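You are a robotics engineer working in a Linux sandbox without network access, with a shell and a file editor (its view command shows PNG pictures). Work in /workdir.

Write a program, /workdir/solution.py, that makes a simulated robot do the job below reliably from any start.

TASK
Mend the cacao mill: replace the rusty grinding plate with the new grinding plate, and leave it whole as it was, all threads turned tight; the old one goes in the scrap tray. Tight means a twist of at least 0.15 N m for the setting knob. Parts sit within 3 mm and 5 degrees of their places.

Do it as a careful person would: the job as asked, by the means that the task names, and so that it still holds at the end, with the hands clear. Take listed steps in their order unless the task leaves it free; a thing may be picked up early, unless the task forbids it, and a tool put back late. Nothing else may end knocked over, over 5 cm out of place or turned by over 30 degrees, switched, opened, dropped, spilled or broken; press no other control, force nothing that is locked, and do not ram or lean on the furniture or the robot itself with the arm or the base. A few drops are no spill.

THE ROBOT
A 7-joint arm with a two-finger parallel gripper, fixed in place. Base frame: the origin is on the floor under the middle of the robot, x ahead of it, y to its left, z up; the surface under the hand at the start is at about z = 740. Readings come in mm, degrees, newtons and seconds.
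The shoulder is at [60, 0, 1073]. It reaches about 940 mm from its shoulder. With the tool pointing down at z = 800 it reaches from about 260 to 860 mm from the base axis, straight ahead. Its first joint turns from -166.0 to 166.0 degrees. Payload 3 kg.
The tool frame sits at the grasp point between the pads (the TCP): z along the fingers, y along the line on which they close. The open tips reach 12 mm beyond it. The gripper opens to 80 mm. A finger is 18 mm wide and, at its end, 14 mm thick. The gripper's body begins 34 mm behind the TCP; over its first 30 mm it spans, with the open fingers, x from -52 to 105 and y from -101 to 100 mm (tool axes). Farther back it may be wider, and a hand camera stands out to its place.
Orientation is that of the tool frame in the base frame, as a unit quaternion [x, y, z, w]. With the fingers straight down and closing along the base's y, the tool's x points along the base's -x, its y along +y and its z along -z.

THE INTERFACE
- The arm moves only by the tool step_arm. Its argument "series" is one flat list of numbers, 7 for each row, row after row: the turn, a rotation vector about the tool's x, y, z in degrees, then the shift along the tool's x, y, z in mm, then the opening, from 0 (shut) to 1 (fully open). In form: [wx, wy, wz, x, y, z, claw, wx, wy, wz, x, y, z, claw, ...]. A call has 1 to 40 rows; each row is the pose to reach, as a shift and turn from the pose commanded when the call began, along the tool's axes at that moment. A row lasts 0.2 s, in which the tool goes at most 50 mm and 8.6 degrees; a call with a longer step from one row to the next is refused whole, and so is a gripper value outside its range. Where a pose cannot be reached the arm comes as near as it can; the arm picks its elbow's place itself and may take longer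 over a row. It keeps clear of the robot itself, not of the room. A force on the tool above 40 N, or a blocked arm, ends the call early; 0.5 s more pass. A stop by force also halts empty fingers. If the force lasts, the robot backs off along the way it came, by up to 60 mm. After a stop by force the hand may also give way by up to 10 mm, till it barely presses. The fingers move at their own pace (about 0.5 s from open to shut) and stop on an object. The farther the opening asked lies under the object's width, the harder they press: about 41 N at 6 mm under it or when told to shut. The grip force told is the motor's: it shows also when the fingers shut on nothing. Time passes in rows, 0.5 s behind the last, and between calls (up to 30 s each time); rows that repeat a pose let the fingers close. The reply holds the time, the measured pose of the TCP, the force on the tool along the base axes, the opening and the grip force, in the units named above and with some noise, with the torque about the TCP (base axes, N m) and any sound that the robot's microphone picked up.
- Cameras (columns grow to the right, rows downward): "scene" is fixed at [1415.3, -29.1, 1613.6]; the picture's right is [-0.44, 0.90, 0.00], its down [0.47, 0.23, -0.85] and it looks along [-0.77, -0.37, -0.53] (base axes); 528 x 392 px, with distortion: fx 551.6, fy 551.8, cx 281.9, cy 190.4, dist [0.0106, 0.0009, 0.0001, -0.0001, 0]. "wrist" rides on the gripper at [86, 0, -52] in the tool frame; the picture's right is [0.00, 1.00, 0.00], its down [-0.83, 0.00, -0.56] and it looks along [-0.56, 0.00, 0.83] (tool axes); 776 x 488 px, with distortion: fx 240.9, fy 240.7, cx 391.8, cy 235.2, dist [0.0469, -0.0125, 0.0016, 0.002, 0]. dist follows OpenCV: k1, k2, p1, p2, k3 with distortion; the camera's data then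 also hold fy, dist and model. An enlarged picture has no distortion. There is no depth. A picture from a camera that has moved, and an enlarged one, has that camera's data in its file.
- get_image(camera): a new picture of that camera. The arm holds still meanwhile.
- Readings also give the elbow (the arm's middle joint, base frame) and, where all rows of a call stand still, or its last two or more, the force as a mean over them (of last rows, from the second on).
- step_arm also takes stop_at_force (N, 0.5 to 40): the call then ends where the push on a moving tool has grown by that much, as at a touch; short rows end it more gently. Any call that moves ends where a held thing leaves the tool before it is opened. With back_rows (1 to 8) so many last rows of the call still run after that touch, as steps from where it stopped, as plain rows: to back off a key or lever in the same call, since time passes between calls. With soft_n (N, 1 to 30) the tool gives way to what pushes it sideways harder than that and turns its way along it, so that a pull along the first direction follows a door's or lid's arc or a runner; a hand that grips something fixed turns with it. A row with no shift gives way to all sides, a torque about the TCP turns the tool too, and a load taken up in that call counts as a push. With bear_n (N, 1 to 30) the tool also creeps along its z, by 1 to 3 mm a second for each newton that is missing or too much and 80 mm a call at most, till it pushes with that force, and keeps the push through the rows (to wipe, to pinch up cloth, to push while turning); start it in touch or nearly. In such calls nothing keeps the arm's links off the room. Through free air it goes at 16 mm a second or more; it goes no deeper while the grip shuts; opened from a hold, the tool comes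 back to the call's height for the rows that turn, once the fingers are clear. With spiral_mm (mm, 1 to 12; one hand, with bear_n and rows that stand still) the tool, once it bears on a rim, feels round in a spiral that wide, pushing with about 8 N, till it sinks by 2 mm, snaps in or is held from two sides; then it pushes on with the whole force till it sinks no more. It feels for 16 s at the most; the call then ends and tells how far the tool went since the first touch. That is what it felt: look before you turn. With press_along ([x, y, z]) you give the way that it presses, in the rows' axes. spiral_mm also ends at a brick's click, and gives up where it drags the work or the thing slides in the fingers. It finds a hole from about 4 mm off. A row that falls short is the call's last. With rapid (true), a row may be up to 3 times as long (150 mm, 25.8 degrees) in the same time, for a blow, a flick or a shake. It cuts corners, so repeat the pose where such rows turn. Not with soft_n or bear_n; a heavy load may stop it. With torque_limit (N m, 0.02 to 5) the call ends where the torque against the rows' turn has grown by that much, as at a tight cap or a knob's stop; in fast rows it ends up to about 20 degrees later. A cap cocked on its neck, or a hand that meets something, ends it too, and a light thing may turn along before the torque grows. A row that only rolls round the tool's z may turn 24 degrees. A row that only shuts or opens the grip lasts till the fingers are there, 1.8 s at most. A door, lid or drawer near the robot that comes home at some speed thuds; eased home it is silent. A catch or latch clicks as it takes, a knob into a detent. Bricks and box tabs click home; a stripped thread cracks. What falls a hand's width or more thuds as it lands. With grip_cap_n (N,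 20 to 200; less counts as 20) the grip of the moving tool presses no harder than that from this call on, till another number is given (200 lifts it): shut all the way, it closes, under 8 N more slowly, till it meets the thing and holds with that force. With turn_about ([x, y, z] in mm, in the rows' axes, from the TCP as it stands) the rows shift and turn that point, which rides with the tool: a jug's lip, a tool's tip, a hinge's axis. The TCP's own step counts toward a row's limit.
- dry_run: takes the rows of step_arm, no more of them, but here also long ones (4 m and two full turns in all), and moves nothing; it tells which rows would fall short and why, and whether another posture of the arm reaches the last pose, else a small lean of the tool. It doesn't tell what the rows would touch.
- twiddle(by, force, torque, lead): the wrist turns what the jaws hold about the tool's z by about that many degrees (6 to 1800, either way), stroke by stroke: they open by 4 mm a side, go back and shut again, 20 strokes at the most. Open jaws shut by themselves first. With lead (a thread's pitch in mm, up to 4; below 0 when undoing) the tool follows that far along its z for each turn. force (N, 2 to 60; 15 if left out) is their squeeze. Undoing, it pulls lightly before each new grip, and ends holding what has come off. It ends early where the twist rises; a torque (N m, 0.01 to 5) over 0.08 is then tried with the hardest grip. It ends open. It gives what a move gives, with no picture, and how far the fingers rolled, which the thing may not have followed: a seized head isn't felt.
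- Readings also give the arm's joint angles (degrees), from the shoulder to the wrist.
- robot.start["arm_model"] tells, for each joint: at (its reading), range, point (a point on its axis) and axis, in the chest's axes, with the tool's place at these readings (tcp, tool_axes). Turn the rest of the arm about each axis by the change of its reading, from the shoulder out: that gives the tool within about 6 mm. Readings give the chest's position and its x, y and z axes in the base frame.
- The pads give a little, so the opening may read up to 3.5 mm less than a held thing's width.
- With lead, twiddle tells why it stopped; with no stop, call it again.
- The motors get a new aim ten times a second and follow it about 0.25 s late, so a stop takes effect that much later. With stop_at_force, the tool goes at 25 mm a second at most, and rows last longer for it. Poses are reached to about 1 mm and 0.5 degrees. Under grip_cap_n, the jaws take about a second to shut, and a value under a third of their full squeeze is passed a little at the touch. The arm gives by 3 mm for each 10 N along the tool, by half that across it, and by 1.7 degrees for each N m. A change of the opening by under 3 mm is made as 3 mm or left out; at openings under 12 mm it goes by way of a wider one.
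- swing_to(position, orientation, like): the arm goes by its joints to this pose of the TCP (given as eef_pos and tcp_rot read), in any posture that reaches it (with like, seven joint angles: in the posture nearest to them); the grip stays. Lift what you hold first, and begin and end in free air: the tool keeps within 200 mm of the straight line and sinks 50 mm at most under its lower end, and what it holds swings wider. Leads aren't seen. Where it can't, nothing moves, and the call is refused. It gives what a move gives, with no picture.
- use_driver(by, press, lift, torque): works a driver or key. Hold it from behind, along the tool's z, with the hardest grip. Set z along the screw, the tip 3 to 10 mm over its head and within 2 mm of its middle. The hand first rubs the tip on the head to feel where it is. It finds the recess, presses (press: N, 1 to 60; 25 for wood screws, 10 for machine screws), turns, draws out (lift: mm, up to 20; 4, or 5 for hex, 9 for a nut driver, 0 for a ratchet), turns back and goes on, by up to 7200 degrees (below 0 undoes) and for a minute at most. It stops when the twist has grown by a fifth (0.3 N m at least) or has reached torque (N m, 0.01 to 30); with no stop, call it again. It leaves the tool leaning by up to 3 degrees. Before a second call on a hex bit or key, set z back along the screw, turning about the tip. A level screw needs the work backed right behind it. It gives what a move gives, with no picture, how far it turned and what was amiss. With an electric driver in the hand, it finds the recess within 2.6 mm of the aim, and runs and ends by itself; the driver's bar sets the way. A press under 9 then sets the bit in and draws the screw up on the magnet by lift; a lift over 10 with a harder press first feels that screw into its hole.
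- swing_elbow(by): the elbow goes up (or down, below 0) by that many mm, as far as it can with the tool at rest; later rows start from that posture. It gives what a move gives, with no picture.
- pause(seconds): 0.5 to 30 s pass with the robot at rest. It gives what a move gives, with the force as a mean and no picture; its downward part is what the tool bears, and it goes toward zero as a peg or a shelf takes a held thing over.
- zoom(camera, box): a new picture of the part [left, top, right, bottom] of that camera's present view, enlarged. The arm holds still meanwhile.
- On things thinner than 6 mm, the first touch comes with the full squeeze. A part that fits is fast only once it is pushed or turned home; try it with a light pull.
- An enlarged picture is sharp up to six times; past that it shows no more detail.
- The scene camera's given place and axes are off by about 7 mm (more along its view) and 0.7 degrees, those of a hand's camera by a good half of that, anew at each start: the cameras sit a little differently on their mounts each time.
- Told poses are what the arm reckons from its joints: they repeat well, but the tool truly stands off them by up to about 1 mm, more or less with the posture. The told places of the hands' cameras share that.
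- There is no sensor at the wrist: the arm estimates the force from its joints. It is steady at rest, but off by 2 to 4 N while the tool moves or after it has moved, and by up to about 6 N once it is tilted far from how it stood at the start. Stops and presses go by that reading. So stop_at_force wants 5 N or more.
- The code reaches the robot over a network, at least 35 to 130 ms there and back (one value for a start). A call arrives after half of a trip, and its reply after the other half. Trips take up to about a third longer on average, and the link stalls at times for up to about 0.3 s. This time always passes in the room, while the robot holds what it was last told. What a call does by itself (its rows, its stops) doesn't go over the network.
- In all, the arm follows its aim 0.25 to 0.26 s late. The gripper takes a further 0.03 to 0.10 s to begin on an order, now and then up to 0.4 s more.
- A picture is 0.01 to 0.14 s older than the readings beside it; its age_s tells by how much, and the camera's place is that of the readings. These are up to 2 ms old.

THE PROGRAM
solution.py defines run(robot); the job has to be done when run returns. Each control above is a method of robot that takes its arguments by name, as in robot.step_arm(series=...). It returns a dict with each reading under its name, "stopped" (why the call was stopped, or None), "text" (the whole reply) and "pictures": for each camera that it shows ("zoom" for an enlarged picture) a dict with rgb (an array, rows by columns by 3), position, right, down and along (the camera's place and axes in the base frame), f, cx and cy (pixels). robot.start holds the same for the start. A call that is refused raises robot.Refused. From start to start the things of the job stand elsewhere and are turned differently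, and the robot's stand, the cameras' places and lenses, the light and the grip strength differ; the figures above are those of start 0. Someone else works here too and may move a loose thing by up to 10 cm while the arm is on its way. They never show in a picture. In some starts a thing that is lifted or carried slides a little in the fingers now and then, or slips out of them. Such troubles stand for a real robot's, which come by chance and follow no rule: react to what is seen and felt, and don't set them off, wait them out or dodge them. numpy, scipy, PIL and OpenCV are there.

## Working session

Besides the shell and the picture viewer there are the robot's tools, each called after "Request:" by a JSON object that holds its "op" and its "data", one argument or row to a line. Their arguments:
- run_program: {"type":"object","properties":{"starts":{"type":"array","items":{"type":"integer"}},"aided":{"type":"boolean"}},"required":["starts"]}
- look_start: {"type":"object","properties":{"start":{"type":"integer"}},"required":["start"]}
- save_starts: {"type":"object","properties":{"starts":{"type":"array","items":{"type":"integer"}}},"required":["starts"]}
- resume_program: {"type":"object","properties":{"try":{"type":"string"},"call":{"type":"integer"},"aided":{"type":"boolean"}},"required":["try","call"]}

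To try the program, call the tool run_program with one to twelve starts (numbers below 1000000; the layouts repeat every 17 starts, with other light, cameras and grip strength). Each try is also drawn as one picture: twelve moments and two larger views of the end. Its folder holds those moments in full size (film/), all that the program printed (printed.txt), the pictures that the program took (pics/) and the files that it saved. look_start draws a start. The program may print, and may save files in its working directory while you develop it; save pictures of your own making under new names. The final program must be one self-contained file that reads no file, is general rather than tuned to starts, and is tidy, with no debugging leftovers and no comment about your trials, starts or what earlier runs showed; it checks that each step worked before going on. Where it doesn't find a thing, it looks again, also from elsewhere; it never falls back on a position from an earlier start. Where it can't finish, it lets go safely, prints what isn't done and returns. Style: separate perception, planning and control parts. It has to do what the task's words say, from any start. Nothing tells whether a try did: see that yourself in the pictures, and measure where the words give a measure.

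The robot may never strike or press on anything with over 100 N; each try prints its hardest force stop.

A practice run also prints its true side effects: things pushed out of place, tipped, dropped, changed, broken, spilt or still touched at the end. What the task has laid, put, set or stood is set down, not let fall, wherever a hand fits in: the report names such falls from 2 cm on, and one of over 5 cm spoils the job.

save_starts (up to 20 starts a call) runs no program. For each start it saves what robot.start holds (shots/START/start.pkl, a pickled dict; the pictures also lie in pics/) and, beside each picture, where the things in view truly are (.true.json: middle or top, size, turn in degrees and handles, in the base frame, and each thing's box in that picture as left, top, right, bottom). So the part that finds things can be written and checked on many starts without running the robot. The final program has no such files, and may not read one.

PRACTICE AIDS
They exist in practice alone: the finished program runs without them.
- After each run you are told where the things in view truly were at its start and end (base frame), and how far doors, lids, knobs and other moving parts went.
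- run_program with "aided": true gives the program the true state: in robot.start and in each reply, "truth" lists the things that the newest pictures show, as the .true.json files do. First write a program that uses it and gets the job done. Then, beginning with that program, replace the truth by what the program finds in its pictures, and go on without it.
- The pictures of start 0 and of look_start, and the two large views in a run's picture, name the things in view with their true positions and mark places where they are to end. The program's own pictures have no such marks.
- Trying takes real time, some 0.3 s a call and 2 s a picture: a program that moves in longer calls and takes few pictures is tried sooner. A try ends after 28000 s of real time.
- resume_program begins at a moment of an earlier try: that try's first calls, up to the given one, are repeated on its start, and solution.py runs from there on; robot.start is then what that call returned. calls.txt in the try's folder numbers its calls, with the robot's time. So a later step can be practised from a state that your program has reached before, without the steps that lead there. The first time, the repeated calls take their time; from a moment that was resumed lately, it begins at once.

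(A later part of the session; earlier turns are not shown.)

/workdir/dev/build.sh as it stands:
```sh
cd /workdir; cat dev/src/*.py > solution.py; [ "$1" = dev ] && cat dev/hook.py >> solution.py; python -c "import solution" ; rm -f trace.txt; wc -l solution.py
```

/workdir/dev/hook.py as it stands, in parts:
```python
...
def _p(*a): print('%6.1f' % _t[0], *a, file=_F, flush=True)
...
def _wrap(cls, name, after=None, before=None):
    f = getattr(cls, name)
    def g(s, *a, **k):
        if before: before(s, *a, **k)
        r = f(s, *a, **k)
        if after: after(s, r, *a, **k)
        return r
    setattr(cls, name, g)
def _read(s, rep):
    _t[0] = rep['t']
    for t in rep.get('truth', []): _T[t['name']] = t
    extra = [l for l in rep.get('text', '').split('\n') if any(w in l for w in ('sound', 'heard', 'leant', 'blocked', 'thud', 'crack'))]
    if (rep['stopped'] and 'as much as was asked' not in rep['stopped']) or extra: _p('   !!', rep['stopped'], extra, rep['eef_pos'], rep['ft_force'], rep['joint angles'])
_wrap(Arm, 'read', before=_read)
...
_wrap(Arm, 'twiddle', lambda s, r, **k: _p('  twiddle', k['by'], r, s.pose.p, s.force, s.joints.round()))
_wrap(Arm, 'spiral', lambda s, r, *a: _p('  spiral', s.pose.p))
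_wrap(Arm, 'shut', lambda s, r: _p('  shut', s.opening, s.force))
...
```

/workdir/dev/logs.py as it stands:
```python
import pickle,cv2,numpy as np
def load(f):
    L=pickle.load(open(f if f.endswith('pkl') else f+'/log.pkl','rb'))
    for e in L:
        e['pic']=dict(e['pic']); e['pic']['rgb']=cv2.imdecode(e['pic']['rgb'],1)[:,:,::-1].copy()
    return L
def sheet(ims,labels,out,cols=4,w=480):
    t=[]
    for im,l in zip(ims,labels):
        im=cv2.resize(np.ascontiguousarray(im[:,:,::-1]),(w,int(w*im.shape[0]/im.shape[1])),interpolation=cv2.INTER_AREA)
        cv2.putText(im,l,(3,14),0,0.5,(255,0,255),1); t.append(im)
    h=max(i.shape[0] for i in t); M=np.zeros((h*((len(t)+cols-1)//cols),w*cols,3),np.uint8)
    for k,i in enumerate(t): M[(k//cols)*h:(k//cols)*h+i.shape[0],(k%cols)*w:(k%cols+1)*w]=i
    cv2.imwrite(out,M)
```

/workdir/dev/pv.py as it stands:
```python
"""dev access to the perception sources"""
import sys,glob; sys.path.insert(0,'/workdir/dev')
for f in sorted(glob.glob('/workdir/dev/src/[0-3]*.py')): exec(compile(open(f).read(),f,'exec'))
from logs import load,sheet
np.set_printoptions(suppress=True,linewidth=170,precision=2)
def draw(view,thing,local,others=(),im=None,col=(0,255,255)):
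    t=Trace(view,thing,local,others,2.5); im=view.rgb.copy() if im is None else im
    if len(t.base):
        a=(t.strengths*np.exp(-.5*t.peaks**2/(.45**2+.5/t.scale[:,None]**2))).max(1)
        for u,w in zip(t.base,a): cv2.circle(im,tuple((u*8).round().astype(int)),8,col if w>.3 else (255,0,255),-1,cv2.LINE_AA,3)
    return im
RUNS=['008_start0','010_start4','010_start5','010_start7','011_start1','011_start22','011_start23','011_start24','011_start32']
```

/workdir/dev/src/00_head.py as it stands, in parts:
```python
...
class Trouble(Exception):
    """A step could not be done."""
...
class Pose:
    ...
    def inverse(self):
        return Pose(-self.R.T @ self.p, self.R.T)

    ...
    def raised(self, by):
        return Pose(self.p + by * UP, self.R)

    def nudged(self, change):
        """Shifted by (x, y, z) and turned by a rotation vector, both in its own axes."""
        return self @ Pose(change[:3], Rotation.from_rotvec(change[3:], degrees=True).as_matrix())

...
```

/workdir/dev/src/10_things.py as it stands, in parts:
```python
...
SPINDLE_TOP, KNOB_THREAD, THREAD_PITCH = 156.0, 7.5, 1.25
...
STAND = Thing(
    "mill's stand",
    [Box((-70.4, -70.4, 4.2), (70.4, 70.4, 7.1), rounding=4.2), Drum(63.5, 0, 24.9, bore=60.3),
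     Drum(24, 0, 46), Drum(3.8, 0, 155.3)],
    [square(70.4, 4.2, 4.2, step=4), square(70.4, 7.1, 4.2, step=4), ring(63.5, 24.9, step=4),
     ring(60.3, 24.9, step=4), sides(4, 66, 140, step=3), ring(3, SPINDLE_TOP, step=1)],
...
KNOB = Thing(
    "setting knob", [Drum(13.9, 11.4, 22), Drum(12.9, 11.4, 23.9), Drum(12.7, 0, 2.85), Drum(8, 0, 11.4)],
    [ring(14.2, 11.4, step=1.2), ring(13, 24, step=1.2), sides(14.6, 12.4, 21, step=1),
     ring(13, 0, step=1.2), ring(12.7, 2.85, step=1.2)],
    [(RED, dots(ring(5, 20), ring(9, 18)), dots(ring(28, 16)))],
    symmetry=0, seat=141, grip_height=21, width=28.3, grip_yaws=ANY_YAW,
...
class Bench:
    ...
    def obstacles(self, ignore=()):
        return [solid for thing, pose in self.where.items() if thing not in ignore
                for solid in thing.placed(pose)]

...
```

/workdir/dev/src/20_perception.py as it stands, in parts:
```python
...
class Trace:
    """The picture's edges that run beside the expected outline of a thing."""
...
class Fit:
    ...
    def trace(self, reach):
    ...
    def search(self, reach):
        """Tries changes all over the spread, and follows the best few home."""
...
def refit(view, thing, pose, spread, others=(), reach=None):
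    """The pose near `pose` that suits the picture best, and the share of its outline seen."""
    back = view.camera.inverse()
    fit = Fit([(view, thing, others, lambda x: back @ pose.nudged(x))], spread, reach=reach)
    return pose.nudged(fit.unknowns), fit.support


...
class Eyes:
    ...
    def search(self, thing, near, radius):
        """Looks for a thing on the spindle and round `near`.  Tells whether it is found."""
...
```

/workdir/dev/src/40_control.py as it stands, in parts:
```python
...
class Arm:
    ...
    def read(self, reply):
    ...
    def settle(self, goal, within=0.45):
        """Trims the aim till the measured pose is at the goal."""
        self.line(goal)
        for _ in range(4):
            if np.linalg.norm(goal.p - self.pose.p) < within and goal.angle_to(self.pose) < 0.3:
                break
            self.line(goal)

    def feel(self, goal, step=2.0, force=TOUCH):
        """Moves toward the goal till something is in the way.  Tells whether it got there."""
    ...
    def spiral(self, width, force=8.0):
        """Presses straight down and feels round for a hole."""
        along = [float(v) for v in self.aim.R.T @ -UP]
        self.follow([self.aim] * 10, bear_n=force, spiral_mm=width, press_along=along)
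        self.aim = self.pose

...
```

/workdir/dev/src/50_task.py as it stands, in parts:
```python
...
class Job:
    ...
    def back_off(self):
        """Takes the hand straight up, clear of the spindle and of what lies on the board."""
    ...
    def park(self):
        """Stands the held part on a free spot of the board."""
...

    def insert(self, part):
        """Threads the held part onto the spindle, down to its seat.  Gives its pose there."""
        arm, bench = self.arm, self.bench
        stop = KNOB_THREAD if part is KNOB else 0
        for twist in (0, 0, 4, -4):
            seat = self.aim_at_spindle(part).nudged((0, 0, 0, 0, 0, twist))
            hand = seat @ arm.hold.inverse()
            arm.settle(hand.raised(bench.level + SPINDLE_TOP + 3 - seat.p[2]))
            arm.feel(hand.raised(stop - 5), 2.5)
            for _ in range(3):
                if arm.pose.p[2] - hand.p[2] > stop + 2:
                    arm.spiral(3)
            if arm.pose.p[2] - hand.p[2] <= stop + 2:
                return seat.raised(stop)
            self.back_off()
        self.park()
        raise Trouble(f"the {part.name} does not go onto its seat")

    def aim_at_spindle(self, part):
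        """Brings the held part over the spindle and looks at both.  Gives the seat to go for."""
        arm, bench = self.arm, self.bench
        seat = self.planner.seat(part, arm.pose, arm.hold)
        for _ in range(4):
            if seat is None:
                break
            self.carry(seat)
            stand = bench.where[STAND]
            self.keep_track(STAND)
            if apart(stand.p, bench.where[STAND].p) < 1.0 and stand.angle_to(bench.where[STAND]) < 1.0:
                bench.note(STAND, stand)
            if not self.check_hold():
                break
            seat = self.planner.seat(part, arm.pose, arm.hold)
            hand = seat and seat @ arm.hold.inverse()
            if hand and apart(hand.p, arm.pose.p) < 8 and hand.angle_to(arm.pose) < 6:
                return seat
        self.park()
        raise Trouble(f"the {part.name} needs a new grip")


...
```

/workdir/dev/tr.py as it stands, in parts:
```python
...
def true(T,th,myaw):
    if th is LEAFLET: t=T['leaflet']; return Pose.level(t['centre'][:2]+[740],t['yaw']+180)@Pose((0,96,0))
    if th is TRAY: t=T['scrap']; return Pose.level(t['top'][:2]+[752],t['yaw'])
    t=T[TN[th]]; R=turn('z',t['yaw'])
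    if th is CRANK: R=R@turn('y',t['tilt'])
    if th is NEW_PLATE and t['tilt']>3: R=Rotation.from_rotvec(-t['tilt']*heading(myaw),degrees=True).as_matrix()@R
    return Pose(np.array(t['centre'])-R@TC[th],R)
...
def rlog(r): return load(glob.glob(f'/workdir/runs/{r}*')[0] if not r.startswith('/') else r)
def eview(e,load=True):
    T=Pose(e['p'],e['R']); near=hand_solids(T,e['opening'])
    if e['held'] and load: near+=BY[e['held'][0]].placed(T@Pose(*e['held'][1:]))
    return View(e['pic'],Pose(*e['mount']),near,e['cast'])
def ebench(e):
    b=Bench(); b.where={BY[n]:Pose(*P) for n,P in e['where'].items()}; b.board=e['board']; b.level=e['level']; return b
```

View /workdir/runs/015_start32/film.png

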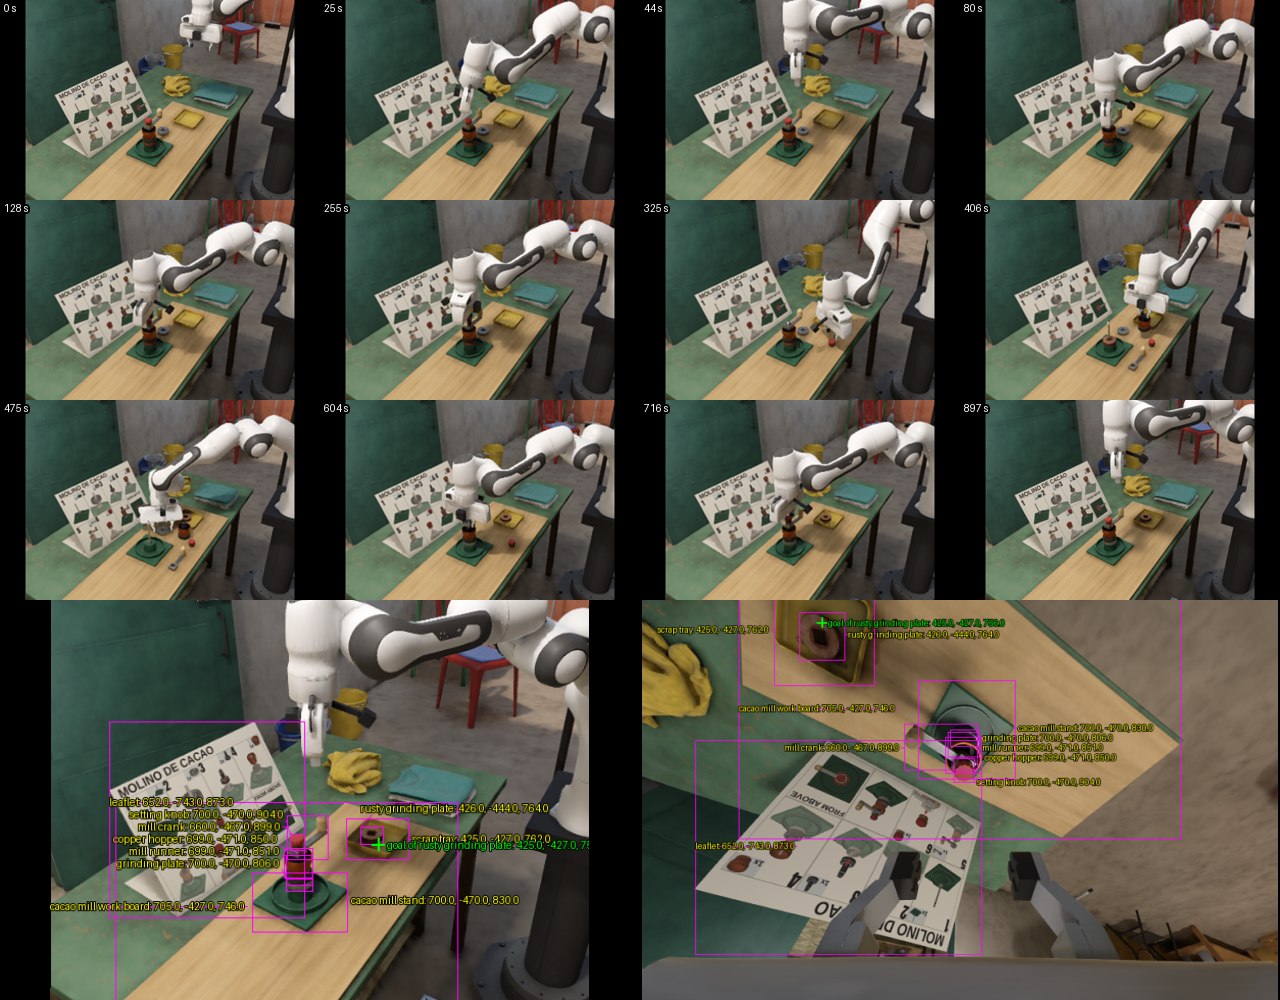

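```bash
cd /workdir && cat > /tmp/a.py <<'E'
import sys,time; sys.path.insert(0,'/workdir/dev')
from tr import *
L=rlog('015')
for k in list(range(18,28))+list(range(70,83)):
    e=L[k]; t=e['truth']; print(k,e['tag'],e['p'],'knob',t['setting knob']['centre'],t['setting knob']['yaw'],t['setting knob']['tilt'],'stand',t['cacao mill stand']['centre'],t['cacao mill stand']['yaw'],'crank',t['mill crank']['centre'],t['mill crank']['tilt'])
E
python /tmp/a.py; grep -n "" runs/015_start32/calls.txt | sed -n 300,345p | cut -c1-200; ls runs/011_start32 runs/010_start4; grep -n -i "knob\|twiddle" runs/010_start4/printed.txt | tail -20 | cut -c1-220
```

```text
18 t69 [ 704.5 -466.5  959.4] knob [705.0, -467.0, 905.0] -180.0 0 stand [705.0, -467.0, 830.0] -180.0 crank [665.0, -467.0, 898.0] 2
19 t79 [ 705.4 -466.3  914.3] knob [705.0, -467.0, 905.0] -180.0 0 stand [705.0, -467.0, 830.0] -180.0 crank [665.0, -467.0, 898.0] 2
20 t88 [ 705.3 -466.2  914.3] knob [705.0, -467.0, 905.0] -180.0 0 stand [705.0, -467.0, 830.0] -180.0 crank [665.0, -467.0, 898.0] 2
21 t128 [ 706.3 -465.9  915. ] knob [705.0, -467.0, 906.0] 172.0 0 stand [705.0, -467.0, 830.0] -180.0 crank [665.0, -467.0, 897.0] 4
22 t163 [ 705.6 -466.5  916.3] knob [705.0, -467.0, 907.0] 172.0 0 stand [705.0, -467.0, 830.0] -180.0 crank [665.0, -466.0, 897.0] 5
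23 t194 [ 705.7 -466.2  918.3] knob [705.0, -467.0, 908.0] 172.0 0 stand [705.0, -467.0, 830.0] -180.0 crank [665.0, -466.0, 897.0] 5
24 t228 [ 704.8 -466.4  918.7] knob [705.0, -467.0, 910.0] 172.0 0 stand [705.0, -467.0, 830.0] -180.0 crank [665.0, -466.0, 897.0] 5
25 t262 [ 705.6 -465.8  919.6] knob [705.0, -467.0, 911.0] 172.0 0 stand [705.0, -467.0, 830.0] -180.0 crank [665.0, -466.0, 897.0] 5
26 t297 [ 705.9 -465.9  922.2] knob [705.0, -467.0, 912.0] 172.0 0 stand [705.0, -467.0, 830.0] -180.0 crank [665.0, -466.0, 897.0] 5
27 t312 [ 705.1 -466.4  972.1] knob [705.0, -467.0, 963.0] 42.0 0 stand [705.0, -467.0, 830.0] -180.0 crank [665.0, -466.0, 897.0] 5
70 t638 [ 583.3 -326.8  818.5] knob [584.0, -328.0, 809.0] 43.0 0 stand [705.0, -467.0, 830.0] -180.0 crank [664.0, -467.0, 897.0] 5
71 t642 [ 704.5 -466.3  959.4] knob [705.0, -467.0, 949.0] 8.0 0 stand [705.0, -467.0, 830.0] -180.0 crank [664.0, -467.0, 897.0] 5
72 t642 [ 704.5 -466.3  959.4] knob [705.0, -467.0, 950.0] 8.0 0 stand [705.0, -467.0, 830.0] -180.0 crank [664.0, -467.0, 897.0] 5
73 t675 [ 704.1 -465.8  959.4] knob [704.0, -467.0, 947.0] 8.0 1 stand [700.0, -470.0, 830.0] 176.0 crank [659.0, -468.0, 897.0] 5
74 t675 [ 704.1 -465.8  959.4] knob [704.0, -467.0, 947.0] 8.0 1 stand [700.0, -470.0, 830.0] 176.0 crank [659.0, -468.0, 897.0] 5
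75 t692 [ 699.7 -470.1  922.3] knob [700.0, -470.0, 912.0] 5.0 0 stand [700.0, -470.0, 830.0] 176.0 crank [659.0, -468.0, 897.0] 5
76 t722 [ 698.9 -469.8  921.4] knob [700.0, -470.0, 911.0] 4.0 0 stand [700.0, -470.0, 830.0] 176.0 crank [659.0, -468.0, 897.0] 5
77 t754 [ 698.7 -470.7  919.2] knob [700.0, -470.0, 910.0] 4.0 0 stand [700.0, -470.0, 830.0] 176.0 crank [659.0, -468.0, 897.0] 5
78 t781 [ 698.7 -469.9  917.6] knob [700.0, -470.0, 908.0] 4.0 0 stand [700.0, -470.0, 830.0] 176.0 crank [659.0, -468.0, 897.0] 5
79 t810 [ 698.4 -470.6  917.5] knob [700.0, -470.0, 907.0] 4.0 0 stand [700.0, -470.0, 830.0] 176.0 crank [659.0, -468.0, 897.0] 5
80 t840 [ 698.  -470.1  916. ] knob [700.0, -470.0, 906.0] 4.0 0 stand [700.0, -470.0, 830.0] 176.0 crank [659.0, -468.0, 897.0] 4
81 t866 [ 698.1 -470.2  914.5] knob [700.0, -470.0, 905.0] 4.0 0 stand [700.0, -470.0, 830.0] 176.0 crank [660.0, -467.0, 898.0] 2
82 t891 [ 699.9 -469.5  957.4] knob [700.0, -470.0, 904.0] 148.0 0 stand [700.0, -470.0, 830.0] 176.0 crank [660.0, -467.0, 899.0] 0
300:300 664.3 s step_arm
301:301 667.8 s step_arm
302:302 671.7 s step_arm
303:303 673.4 s step_arm
304:304 674.9 s step_arm
305:305 675.0 s zoom
306:306 675.5 s zoom
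307:307 677.3 s step_arm
308:308 678.4 s step_arm
309:309 679.4 s step_arm
310:310 680.4 s step_arm
311:311 681.5 s step_arm
312:312 683.4 s step_arm
313:313 684.5 s step_arm
314:314 686.1 s step_arm
315:315 687.6 s step_arm
316:316 688.6 s step_arm
317:317 690.5 s step_arm
318:318 691.9 s step_arm
319:319 692.0 s zoom
320:320 693.3 s step_arm
321:321 694.3 s step_arm
322:322 695.4 s step_arm
323:323 696.4 s step_arm
324:324 697.4 s step_arm
325:325 716.1 s twiddle
326:326 717.7 s step_arm
327:327 718.8 s step_arm
328:328 720.8 s step_arm
329:329 722.5 s step_arm
330:330 722.6 s zoom
331:331 723.8 s step_arm
332:332 724.9 s step_arm
333:333 725.9 s step_arm
334:334 727.0 s step_arm
335:335 728.0 s step_arm
336:336 746.9 s twiddle
337:337 748.7 s step_arm
338:338 749.7 s step_arm
339:339 751.8 s step_arm
340:340 753.5 s step_arm
341:341 753.6 s zoom
342:342 754.9 s step_arm
343:343 755.9 s step_arm
344:344 774.7 s twiddle
345:345 776.4 s step_arm
runs/010_start4:
calls.txt
film
film.png
log.pkl
pics
printed.txt
solution.py

runs/011_start32:
calls.txt
film
film.png
log.pkl
pics
printed.txt
solution.py
7: 107.2 twiddle None -891.0 tcp [793.4 133.4 917.5] [-144.4   -0.3    0.8] q [ -13   50   34   74  -29   64 -192] F [-1.2  0.1  0.7] o 44.3 gap 95
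8: 181.1 twiddle None -900.0 tcp [793.2 132.8 921.1] [-144.4   -0.6   -0.5] q [ -13   50   35   74  -28   64 -192] F [-1.2  1.5  1.1] o 44.3 gap 98
10: 224.9 twiddle it has come off its thread and is still held -540.0 tcp [792.6 132.4 927.8] [-144.    -0.3   -0.3] q [ -13   50   35   73  -28   65 -193] F [-1.1  0.6  0.9] o 28.4 gap 104
11: 226.3 gripped setting knob tcp [792.6 132.4 927.7] [-144.    -0.3   -0.3] q [ -13   50   35   73  -28   65 -193] F [-1.   0.6  0.9] o 28.2 gap 104
12:       held lifted setting knob err [ 0.  -0.2  0.1] yaw 0 tilt 2 0.1
14:       held over spot setting knob err [ 0.2 -0.4 -0.2] yaw 0 tilt 2 0.0
60: 469.8 gripped setting knob tcp [761.9 319.9 772.6] [52.   0.2 -0.2] q [ 19  65  10  60 -11  55 -23] F [-0.5  0.5  1.6] o 27.1 gap 91
61:       held lifted setting knob err [ 0.4 -0.5 -0.1] yaw 0 tilt 0 0.0
62:       held over mill setting knob err [-0.3  0.3 -0. ] yaw 0 tilt 0 0.2
63: 485.6 inserted setting knob False 7.7 tcp [792.8 132.6 921.3] [53.   0.3 -0.2] q [  3  45  10  74  -8  61 -39] F [-0.4  1.7  2.5] o 26.5 gap 107
64:       held in setting knob err [ 0.1  0.3 -0.7] yaw -4 tilt 0 0.2
65: 547.2 twiddle None 1050.0 [-0.18, -0.16, 0.03] tcp [793.4 132.9 917.6] [-97.5   0.1  -0.1] q [ 21  46 -15  74  12  62 102] F [-1.2  0.5  0.6] o 41.8 gap 104
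67: 606.5 twiddle None 900.0 [-0.15, -0.12, 0.12] tcp [793.2 133.  914.9] [-98.3  -0.3   0.5] q [ 21  46 -15  75  13  60 102] F [-2.4  1.1  1.2] o 42.1 gap 100
70: 652.8 twiddle the twist at the wrist rose to the torque asked for 428.0 [0.0, -0.03, 0.01] tcp [794.  134.3 913.2] [59.9  0.  -0.2] q [  2  46  11  74 -10  61 -45] F [-0.9  0.4 -0.2] o 42.5 gap 99
```

```bash
cd /workdir && python - <<'E'
p='dev/src/50_task.py'; s=open(p).read()
old=s[s.index('    def insert(self, part):'):s.index('    def aim_at_spindle')]
new='''    def insert(self, part):
        """Threads the held part onto the spindle, down to its seat.  Gives its pose there."""
        arm, bench = self.arm, self.bench
        stop, leeway = (KNOB_THREAD, 4.5) if part is KNOB else (0, 2)
        for twist in (0, 0, 4, -4):
            seat = self.aim_at_spindle(part).nudged((0, 0, stop, 0, 0, twist))
            hand = seat @ arm.hold.inverse()
            arm.settle(hand.raised(bench.level + SPINDLE_TOP + 3 - seat.p[2]))
            arm.feel(hand.raised(-5), 2.5)
            for _ in range(3):
                if arm.pose.p[2] - hand.p[2] > leeway:
                    arm.spiral(3)
            if arm.pose.p[2] - hand.p[2] <= leeway:
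                return seat
            self.back_off()
        self.park()
        raise Trouble(f"the {part.name} does not go onto its seat")

'''
s=s.replace(old,new); open(p,'w').write(s)
p='dev/hook.py'; s=open(p).read()
s=s.replace("_wrap(Arm, 'spiral', lambda s, r, *a: _p('  spiral', s.pose.p))","_wrap(Arm, 'spiral', lambda s, r, *a: _p('  spiral', s.pose.p, s.stopped))")
s=s.replace("'as much as was asked' not in rep['stopped'])","'as much as was asked' not in rep['stopped'] and 'it sank' not in rep['stopped'] and 'come off' not in rep['stopped'] and 'torque asked' not in rep['stopped'])")
open(p,'w').write(s)
E
sh dev/build.sh dev
cat > dev/brief.py <<'E'
"""condensed trace: only what is out of the ordinary"""
import sys,re,glob
for d in sorted(sum((glob.glob(f'/workdir/runs/{a}*') for a in sys.argv[1:]),[])):
    print('==',d.split('/')[-1]); gaps=[]; sups={}; tw=0
    for l in open(d+'/trace.txt'):
        l=l.rstrip()
        m=re.search(r'gap (-?\d+)',l)
        if m:
            gaps.append(int(m[1]))
            if int(m[1])>30: continue
        m=re.search(r'(measure|held) (.*?) (err \[(.*?)\] yaw (\S+)|\[).* sup (\S+)',l)
        if m and 'NONE' not in l:
            sups[m[2]]=min(sups.get(m[2],1),float(m[6]))
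            sl=re.search(r'array\(\[(.*?)\]\), (\S+)\)',l)
            big=m[4] and (max(abs(float(x)) for x in m[4].split())>2.2 or abs(float(m[5]))>2)
            if sl and (max(abs(float(x)) for x in sl[1].split(','))>2.5 or float(sl[2])>3): big=True
            if not big: continue
        if 'twiddle' in l: tw+=1; continue
        if re.search(r'feel True|  shut|FETCH|PARK|FIND (crank|scrap|new)',l) and '!!' not in l and not ('FIND' in l and float(l.split()[0])>100): continue
        m=re.search(r'feel False \[(.*?)\]',l)
        if m and (14<float(m[1].split()[2])<18.5 or 3<float(m[1].split()[2])<7): continue
        if ' mill [' in l and float(l.split()[0])>0: continue
        print(l[:200])
    print('  min gap',min(gaps,default=0),'twiddles',tw,'min sup',{k[:9]:v for k,v in sups.items()})
E
python dev/brief.py 015
```

```text
1713 solution.py
== 015_start32
   0.0 mill [ 704. -472.  752.] 10 crank -175 leaflet (array([ 644. , -658.8,  739.7]), -4) [ 1.5 -1.1]
  33.2 calibrated [ 0.4  0.  -7.8] [-0.2 -0.2 -0.2] err [-0.3  0.4  0.4] yaw 0.3 tilt 0/0 752.4231283377304 0.6671577878766555
  41.3   measure scrap tray NONE true [425.0, -427.0, 762.0] yaw -180.0 tilt 0 sup 0.10 #14
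 308.1    !! it has come off its thread and is still held [] [705.4, -466.7, 927.0] [0.1, -1.7, 1.3] [-43.3, 62.1, 17.1, 43.7, -15.5, 75.9, -185.7]
 477.6 INSERT new plate
 498.0   feel False [-0.   1.  10.3] [-0.3 -2.2 -0.4]
 513.1    !! stopped in row 10: it sank and bears again, or is held from two sides; the commanded pose is now the measured one [] [704.3, -466.3, 814.2] [0.9, -1.3, 1.4] [-39.2, 73.0, -11.8, 44.1, 55.
 513.1   spiral [ 704.3 -466.3  814.2]
 535.2 INSERT runner
 589.9 INSERT crank
 637.5 INSERT setting knob
 647.0   feel False [0.2 0.8 7.5] [ 0.3 -1.6  2.9]
 664.3   spiral [ 699.4 -469.   924.2]
 667.8    !! stopped in row 10: it sank and bears again, or is held from two sides; the commanded pose is now the measured one [] [699.5, -469.0, 924.2] [-4.7, 4.3, 5.6] [-28.7, 60.0, -15.8, 47.8, 13.
 667.8   spiral [ 699.5 -469.   924.2]
 671.7    !! stopped in row 10: it sank and bears again, or is held from two sides; the commanded pose is now the measured one [] [699.3, -468.9, 924.2] [5.7, -2.7, 2.4] [-28.5, 59.2, -15.8, 49.4, 13.
 671.7   spiral [ 699.3 -468.9  924.2]
 671.7 BACK_OFF
 888.2    !! the twist at the wrist rose to the torque asked for [] [699.7, -469.2, 912.5] [0.9, 0.0, 3.6] [-29.0, 60.9, -15.4, 47.8, 13.9, 72.8, 58.5]
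 896.5 END 81.226439075
  min gap 86 twiddles 14 min sup {"mill's st": 0.46, 'crank': 0.64, 'scrap tra': 0.59, 'new plate': 0.78, 'setting k': 0.65, 'runner': 0.74, 'rusty pla': 0.79, 'hopper': 0.9}
```

Request:
{"op": "run_program", "data": {
  "starts": [22,24,1],
  "aided": true
}}

```text
start 22: the program ran to its end; ended at 1046 s after 553 calls; force stops 0; side effects: none; picture: runs/016_start22/film.png
truly, at the start (base frame, mm): grinding plate middle [650.0, 492.0, 758.0], turned 13.0 degrees; mill runner middle [517.0, 655.0, 851.0], turned -90.0 degrees; copper hopper middle [517.0, 655.0, 850.0], turned -90.0 degrees; mill crank middle [517.0, 615.0, 898.0], turned -90.0 degrees; setting knob middle [517.0, 655.0, 905.0], turned -90.0 degrees; rusty grinding plate middle [517.0, 655.0, 806.0], turned -90.0 degrees; scrap top [477.0, 375.0, 756.0], turned -90.0 degrees; folded teal t-shirt middle [463.0, 82.0, 771.0], turned -89.0 degrees; folded white t-shirt middle [461.0, 85.0, 750.0], turned -91.0 degrees
truly, at the end (base frame, mm): grinding plate middle [517.0, 655.0, 806.0], turned 90.0 degrees; mill runner middle [517.0, 654.0, 851.0], turned -89.0 degrees; copper hopper middle [519.0, 655.0, 850.0], turned -89.0 degrees; mill crank middle [416.0, 523.0, 775.0], turned -15.0 degrees; setting knob middle [357.0, 714.0, 764.0], turned 143.0 degrees; rusty grinding plate middle [477.0, 389.0, 764.0], turned -171.0 degrees; cacao mill work board middle [477.0, 655.0, 746.0], turned -90.0 degrees; cacao mill stand middle [517.0, 654.0, 830.0], turned -90.0 degrees; scrap tray middle [477.0, 375.0, 762.0], turned -90.0 degrees
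Done: find the mill, the tray and the new plate
Done: unscrew the setting knob
Done: take off the crank
Setback: the runner slipped out of the fingers
Done: take off the runner and hopper
Done: put the rusty plate in the scrap tray
Done: fit the new plate
Done: fit the runner and hopper
Setback: the mill's stand is not to be found
Setback: the crank needs a new grip
Setback: the mill's stand is not to be found
Setback: the crank needs a new grip
Setback: the mill's stand is not to be found
Setback: the mill's stand is not to be found
Setback: the crank needs a new grip
Setback: the mill's stand is not to be found
Stopped: too many setbacks
Not done: fit the crank; screw the setting knob tight; see that the rusty plate is still in the tray

start 24: the program ran to its end; ended at 851 s after 388 calls; force stops 0; side effects: none; picture: runs/016_start24/film.png
truly, at the start (base frame, mm): grinding plate middle [737.0, 449.0, 760.0], turned -161.0 degrees; mill runner middle [503.0, 581.0, 851.0], turned -45.0 degrees; copper hopper middle [503.0, 581.0, 850.0], turned -45.0 degrees; mill crank middle [532.0, 553.0, 898.0], turned -45.0 degrees; setting knob middle [503.0, 581.0, 905.0], turned -45.0 degrees; rusty grinding plate middle [503.0, 581.0, 806.0], turned -45.0 degrees; scrap top [673.0, 355.0, 756.0], turned -45.0 degrees
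truly, at the end (base frame, mm): grinding plate middle [503.0, 582.0, 806.0], turned 135.0 degrees; mill runner middle [503.0, 582.0, 851.0], turned -46.0 degrees; copper hopper middle [503.0, 581.0, 850.0], turned -46.0 degrees; mill crank middle [529.0, 553.0, 899.0], turned -48.0 degrees; setting knob middle [503.0, 582.0, 904.0], turned -50.0 degrees; rusty grinding plate middle [685.0, 344.0, 764.0], turned -60.0 degrees; scrap top [673.0, 355.0, 756.0], turned -45.0 degrees; cacao mill stand middle [503.0, 582.0, 830.0], turned -45.0 degrees; cacao mill work board middle [475.0, 553.0, 746.0], turned -45.0 degrees
Done: find the mill, the tray and the new plate
Done: unscrew the setting knob
Done: take off the crank
Done: take off the runner and hopper
Done: put the rusty plate in the scrap tray
Done: fit the new plate
Done: fit the runner and hopper
Done: fit the crank
Done: screw the setting knob tight
Done: see that the rusty plate is still in the tray

start 1: the program ran to its end; ended at 884 s after 382 calls; force stops 0; side effects: none; picture: runs/016_start1/film.png
truly, at the start (base frame, mm): grinding plate middle [638.0, 185.0, 755.0], turned -44.0 degrees; mill runner middle [783.0, 95.0, 851.0], turned 90.0 degrees; copper hopper middle [783.0, 95.0, 850.0], turned 90.0 degrees; mill crank middle [783.0, 135.0, 898.0], turned 90.0 degrees; setting knob middle [783.0, 95.0, 905.0], turned 90.0 degrees; rusty grinding plate middle [783.0, 95.0, 806.0], turned 90.0 degrees; scrap top [823.0, 375.0, 756.0], turned 90.0 degrees; leaflet middle [469.0, 210.0, 873.0], turned 91.0 degrees
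truly, at the end (base frame, mm): grinding plate middle [782.0, 94.0, 806.0], turned -90.0 degrees; mill runner middle [782.0, 95.0, 851.0], turned 89.0 degrees; copper hopper middle [782.0, 95.0, 850.0], turned 89.0 degrees; mill crank middle [783.0, 134.0, 899.0], turned 88.0 degrees; setting knob middle [783.0, 95.0, 904.0], turned 63.0 degrees; rusty grinding plate middle [806.0, 375.0, 764.0], turned -160.0 degrees; scrap top [823.0, 375.0, 756.0], turned 90.0 degrees; cacao mill stand middle [783.0, 95.0, 830.0], turned 90.0 degrees; cacao mill work board middle [823.0, 95.0, 746.0], turned 90.0 degrees; leaflet middle [469.0, 210.0, 873.0], turned 91.0 degrees
Done: find the mill, the tray and the new plate
Done: unscrew the setting knob
Done: take off the crank
Done: take off the runner and hopper
Done: put the rusty plate in the scrap tray
Done: fit the new plate
Done: fit the runner and hopper
Done: fit the crank
Done: screw the setting knob tight
Done: see that the rusty plate is still in the tray
```

```bash
cd /workdir && python dev/brief.py 016 | awk '!/measure mill.s stand NONE/ || ++n<8' | cut -c1-190 | head -120
```

```text
== 016_start1
   0.0 mill [800.  92. 752.] 0 crank 100 leaflet (array([583. , 201.7, 740.3]), -89) [-1.3  1. ]
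  14.6   measure mill's stand err [2.4 0.3 0. ] yaw 0.5 tilt 0/0 sup 0.54 #1
  46.2 calibrated [1.4 0.1 4.1] [-0.1 -0.1  0.2] err [-0.7 -0.6  0.3] yaw 0.0 tilt 0/0 752.3033457985126 0.7156611372001914
  50.7   measure scrap tray NONE true [823.0, 375.0, 762.0] yaw 90.0 tilt 0 sup 0.11 #14
 511.4 INSERT new plate
 552.6 INSERT runner
 602.6 INSERT crank
 623.2   spiral [782.6  96.  890.2] stopped in row 10: it sank and bears again, or is held from two sides; the commanded pose is now the measured one
 654.5 INSERT setting knob
 883.6 END 91.652688451
  min gap 55 twiddles 14 min sup {"mill's st": 0.54, 'crank': 0.61, 'scrap tra': 0.61, 'new plate': 0.7, 'setting k': 0.66, 'runner': 0.68, 'rusty pla': 0.79, 'hopper': 0.91}
== 016_start22
   0.0 mill [512. 644. 752.] 0 crank -85 leaflet (array([735.3, 590.2, 740.4]), 97) [-0.5 -2.3]
   9.9   measure mill's stand err [ 3.5 -0.5 -0. ] yaw -0.3 tilt 0/0 sup 0.61 #1
  34.4 calibrated [-2.3 -2.9 -3.9] [-0.2  0.2 -0.1] err [ 0.7 -1.7  0.2] yaw 0.2 tilt 0/0 752.2071420750736 0.6609745620570789
  42.9   measure scrap tray NONE true [477.0, 375.0, 762.0] yaw -90.0 tilt 0 sup 0.16 #14
 320.0   held setting knob err [ 0.8 -0.5  0.7] yaw -0.0 tilt 0/0 ('slid', array([-0.7,  0. ,  3.3]), 0.0) sup 0.75 #27
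 363.1   held crank err [ 0.6  0.1 -1.3] yaw -0.5 tilt 6/5 ('slid', array([-1.1,  0. ,  1.6]), 6.2) sup 0.71 #35
 401.3    !! stopped in row 17: the held thing left the tool; the commanded pose is now the measured one [] [516.5, 653.5, 997.1] [-1.0, -0.3, 0.7] [47.5, 48.7, 10.9, 58.6, -2.4, 65.5, -34.8
 401.3 TROUBLE ('the runner slipped out of the fingers',)
 401.3 BACK_OFF
 404.2 FIND runner
 542.2 INSERT new plate
 565.7   measure new plate err [ 1.3 -2.4  0.7] yaw 0.2 tilt 0/0 sup 0.92 #64
 584.2 INSERT runner
 634.9 INSERT crank
 639.6   measure mill's stand NONE true [517.0, 654.0, 830.0] yaw -90.0 tilt 0 sup 0.31 #75
 639.6 FIND mill's stand
 639.6   measure mill's stand NONE true [517.0, 654.0, 830.0] yaw -90.0 tilt 0 sup 0.13 #77
 642.8   measure mill's stand NONE true [517.0, 654.0, 830.0] yaw -90.0 tilt 0 sup 0.12 #79
 650.1   measure mill's stand NONE true [517.0, 654.0, 830.0] yaw -90.0 tilt 0 sup 0.07 #81
 659.9   measure mill's stand NONE true [517.0, 654.0, 830.0] yaw -90.0 tilt 0 sup 0.14 #83
 659.9   measure mill's stand NONE true [517.0, 654.0, 830.0] yaw -90.0 tilt 0 sup 0.15 #84
 659.9   measure mill's stand NONE true [517.0, 654.0, 830.0] yaw -90.0 tilt 0 sup 0.10 #85
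 679.0 TROUBLE ("the mill's stand is not to be found",)
 679.0 BACK_OFF
 683.1 INSERT crank
 693.7   held crank err [ 0.1 -0.2 -1. ] yaw 0.2 tilt 4/3 ('slid', array([-1.3,  0. ,  1.6]), 3.4) sup 0.73 #100
 703.0 TROUBLE ('the crank needs a new grip',)
 703.0 BACK_OFF
 729.3 INSERT crank
 734.1 FIND mill's stand
 774.9 TROUBLE ("the mill's stand is not to be found",)
 774.9 BACK_OFF
 778.9 INSERT crank
 784.0   held crank err [ 0.7 -0.8  1.2] yaw 0.1 tilt 4/4 ('slid', array([ 0.9,  0. , -0.2]), 4.4) sup 0.79 #130
 798.3 TROUBLE ('the crank needs a new grip',)
 798.3 BACK_OFF
 828.8 INSERT crank
 833.5 FIND mill's stand
 873.0 TROUBLE ("the mill's stand is not to be found",)
 873.0 BACK_OFF
 877.0 INSERT crank
 882.2 FIND mill's stand
 922.1 TROUBLE ("the mill's stand is not to be found",)
 922.1 BACK_OFF
 926.1 INSERT crank
 945.8 TROUBLE ('the crank needs a new grip',)
 945.8 BACK_OFF
 975.9 INSERT crank
 980.7 FIND mill's stand
1021.6 TROUBLE ("the mill's stand is not to be found",)
1021.6 BACK_OFF
1025.6 TROUBLE ('too many setbacks',)
1029.3   held crank err [-0.6 -0.4  0.5] yaw 0.1 tilt 4/3 ('slid', array([-0.1,  0. ,  0.5]), 3.7) sup 0.69 #215
1038.5 BACK_OFF
1046.2 END 178.232772799
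  min gap 81 twiddles 7 min sup {"mill's st": 0.61, 'crank': 0.68, 'scrap tra': 0.59, 'new plate': 0.68, 'setting k': 0.68, 'runner': 0.73, 'rusty pla': 0.83, 'hopper': 0.9}
== 016_start24
   0.0 mill [500. 572. 752.] 50 crank 105 leaflet (array([718. , 649.1, 740. ]), 143) [-2.4  5.4]
   9.7   measure mill's stand err [-1.6 -3.  -0. ] yaw -0.1 tilt 0/0 sup 0.73 #1
  36.5 calibrated [-0.7  1.5  0.9] [-0.4  0.2 -0.1] err [-0.1  0.5  0.6] yaw 0.2 tilt 0/0 752.6406027218396 0.6912931543399469
  44.3   measure crank err [-1.   0.6  2.6] yaw 0.5 tilt 2/2 sup 0.74 #12
  44.3   measure new plate err [-1.1  1.7  2.8] yaw -0.3 tilt 0/0 sup 0.76 #16
 491.7 INSERT new plate
 536.7 INSERT runner
 550.6   feel False [ 0.2 -0.2 83.1] [-0.3 -0.2 -2.2]
 559.7   spiral [503.6 581.3 890.7] stopped in row 10: it sank and bears again, or is held from two sides; the commanded pose is now the measured one
 590.7 INSERT crank
 610.5   spiral [502.4 582.8 890.9] stopped in row 10: it sank and bears again, or is held from two sides; the commanded pose is now the measured one
 633.8 INSERT setting knob
 850.5 END 88.721636073
  min gap 35 twiddles 14 min sup {"mill's st": 0.58, 'crank': 0.72, 'scrap tra': 0.61, 'new plate': 0.72, 'setting k': 0.65, 'runner': 0.72, 'rusty pla': 0.76, 'hopper': 0.92}
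```

```bash
cd /workdir && cat > /tmp/a.py <<'E'
import sys,time; sys.path.insert(0,'/workdir/dev')
from tr import *
L=rlog('016_start22')
ims=[];ks=(75,76,77,78,79,80,81,82,99,100,101,102)
for k in ks:
    e=L[k]; v=eview(e); b=ebench(e); P=true(e['truth'],STAND,0)
    others=b.obstacles(ignore=(STAND,))
    Q,s=refit(v,STAND,P,(3,3,0,0,0,3),others,reach=5); print(k,e['tag'],Q.p-P.p,round(s,2),len(Trace(v,STAND,v.camera.inverse()@P,others,2).base))
    im=draw(v,STAND,v.camera.inverse()@P,others); im[v.shaded>0]=im[v.shaded>0]*[1,.6,.6]; ims.append(im)
sheet(ims,[str(k) for k in ks],'/tmp/s.png',3,620) 
E
python /tmp/a.py; sed -n '/ 634.9 INSERT/,/ 729.3 INSERT/p' runs/016_start22/trace.txt | grep -v NONE | cut -c1-170
```

```text
75 t640 [ 0.48 -0.9   0.  ] 0.31 104
76 t640 [ 0.62 -0.86  0.  ] 0.31 102
77 t640 [ 0.43 -1.03  0.  ] 0.3 104
78 t643 [ 0.66 -0.61 -0.  ] 0.13 138
79 t643 [ 0.44 -1.35 -0.  ] 0.14 138
80 t650 [-0.04 -0.89 -0.  ] 0.2 150
81 t650 [ 0.38 -0.36 -0.  ] 0.16 137
82 t660 [ 0.08 -0.42  0.  ] 0.01 306
99 t694 [-0.06 -0.14  0.  ] 0.67 209
100 t694 [-0.09 -0.34  0.  ] 0.72 201
101 t703 [-0.19 -0.76  0.  ] 0.75 193
102 t712 [ 0.01 -0.29  0.  ] 0.7 197
 634.9 INSERT crank
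 639.6   at [516.8 653.1 935.9] [91. -0. -0.] q [ 50.  62.  12.  43. -11.  77. -33.] gap 122
 639.6 FIND mill's stand
 642.8   at [516.9 608.6 942.7] [90. 15. -0.] q [ 38.  41.  18.  83.  -3.  46. -38.] gap 140
 650.1   at [467.1 602.4 934.4] [-135.  -20.    0.] q [  28.   37.   32.   99.  -39.   34. -143.] gap 150
 659.9   at [ 379.4  654.2 1084.8] [ 0. 15. -0.] q [ 66.  30.   1.  77. -16.  68.  72.] gap 309
 667.3   at [ 659.9  405.9 1005.5] [-60. -40.   0.] q [25. 38. -1. 77. 42. 74. 70.] gap 196
 679.0   at [ 330.3  703.6 1056. ] [165. -40.  -0.] q [ 64.  44.  24.  63. -56.  86. -72.] gap 333
 679.0 TROUBLE ("the mill's stand is not to be found",)
 679.0 BACK_OFF 
 683.1 FETCH crank
 683.1 INSERT crank
 688.4   at [517.5 653.1 936.3] [91. -0.  0.] q [ 45.  64.  25.  41. -23.  79. -30.] gap 122
 688.4   measure mill's stand err [ 0.3 -1.2  0.2] yaw 0.2 tilt 0/0 sup 0.64 #97
 688.4   held crank err [ 0.4 -1.8  1.3] yaw 0.1 tilt 3/2 ('slid', array([ 1.3,  0. , -0.6]), 3.0) sup 0.79 #98
 688.4 PARK 
 693.7   at [376.4 554.3 821.1] [136.  -3.  -0.] q [ 31.  42.  33. 104. -35.  45. -53.] gap 119
 693.7   held crank err [ 0.1 -0.2 -1. ] yaw 0.2 tilt 4/3 ('slid', array([-1.3,  0. ,  1.6]), 3.4) sup 0.73 #100
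 699.5   feel False [-0.2 -0.1 15.7] [ 0.6 -1.3  2. ]
 703.0   measure crank err [-0.1 -1.9 -0.7] yaw 0.0 tilt 0/0 sup 0.70 #101
 703.0 TROUBLE ('the crank needs a new grip',)
 703.0 BACK_OFF 
 710.3 FETCH crank
 711.9   at [377.6 551.3 821.3] [136.  -0.   0.] q [ 29.  42.  34. 106. -33.  43. -55.] gap 119
 711.9   measure crank err [-0.1 -1.4 -1. ] yaw 0.2 tilt 0/0 sup 0.76 #102
 720.9   feel True [ 0.   0.3 -0.1] [-0.3 -1.   1.4]
 721.9   measure crank err [-0.1 -1.3 -0.1] yaw 0.6 tilt 0/0 sup 0.79 #103
 726.9   shut 29.6 [ 0.3 -0.9  0.3]
 729.3   held crank err [0.2 0.1 0.6] yaw -0.2 tilt 0/0 ('slid', array([-0.4, -0. , -1.2]), 0.0) sup 0.71 #104
 729.3 INSERT crank
```

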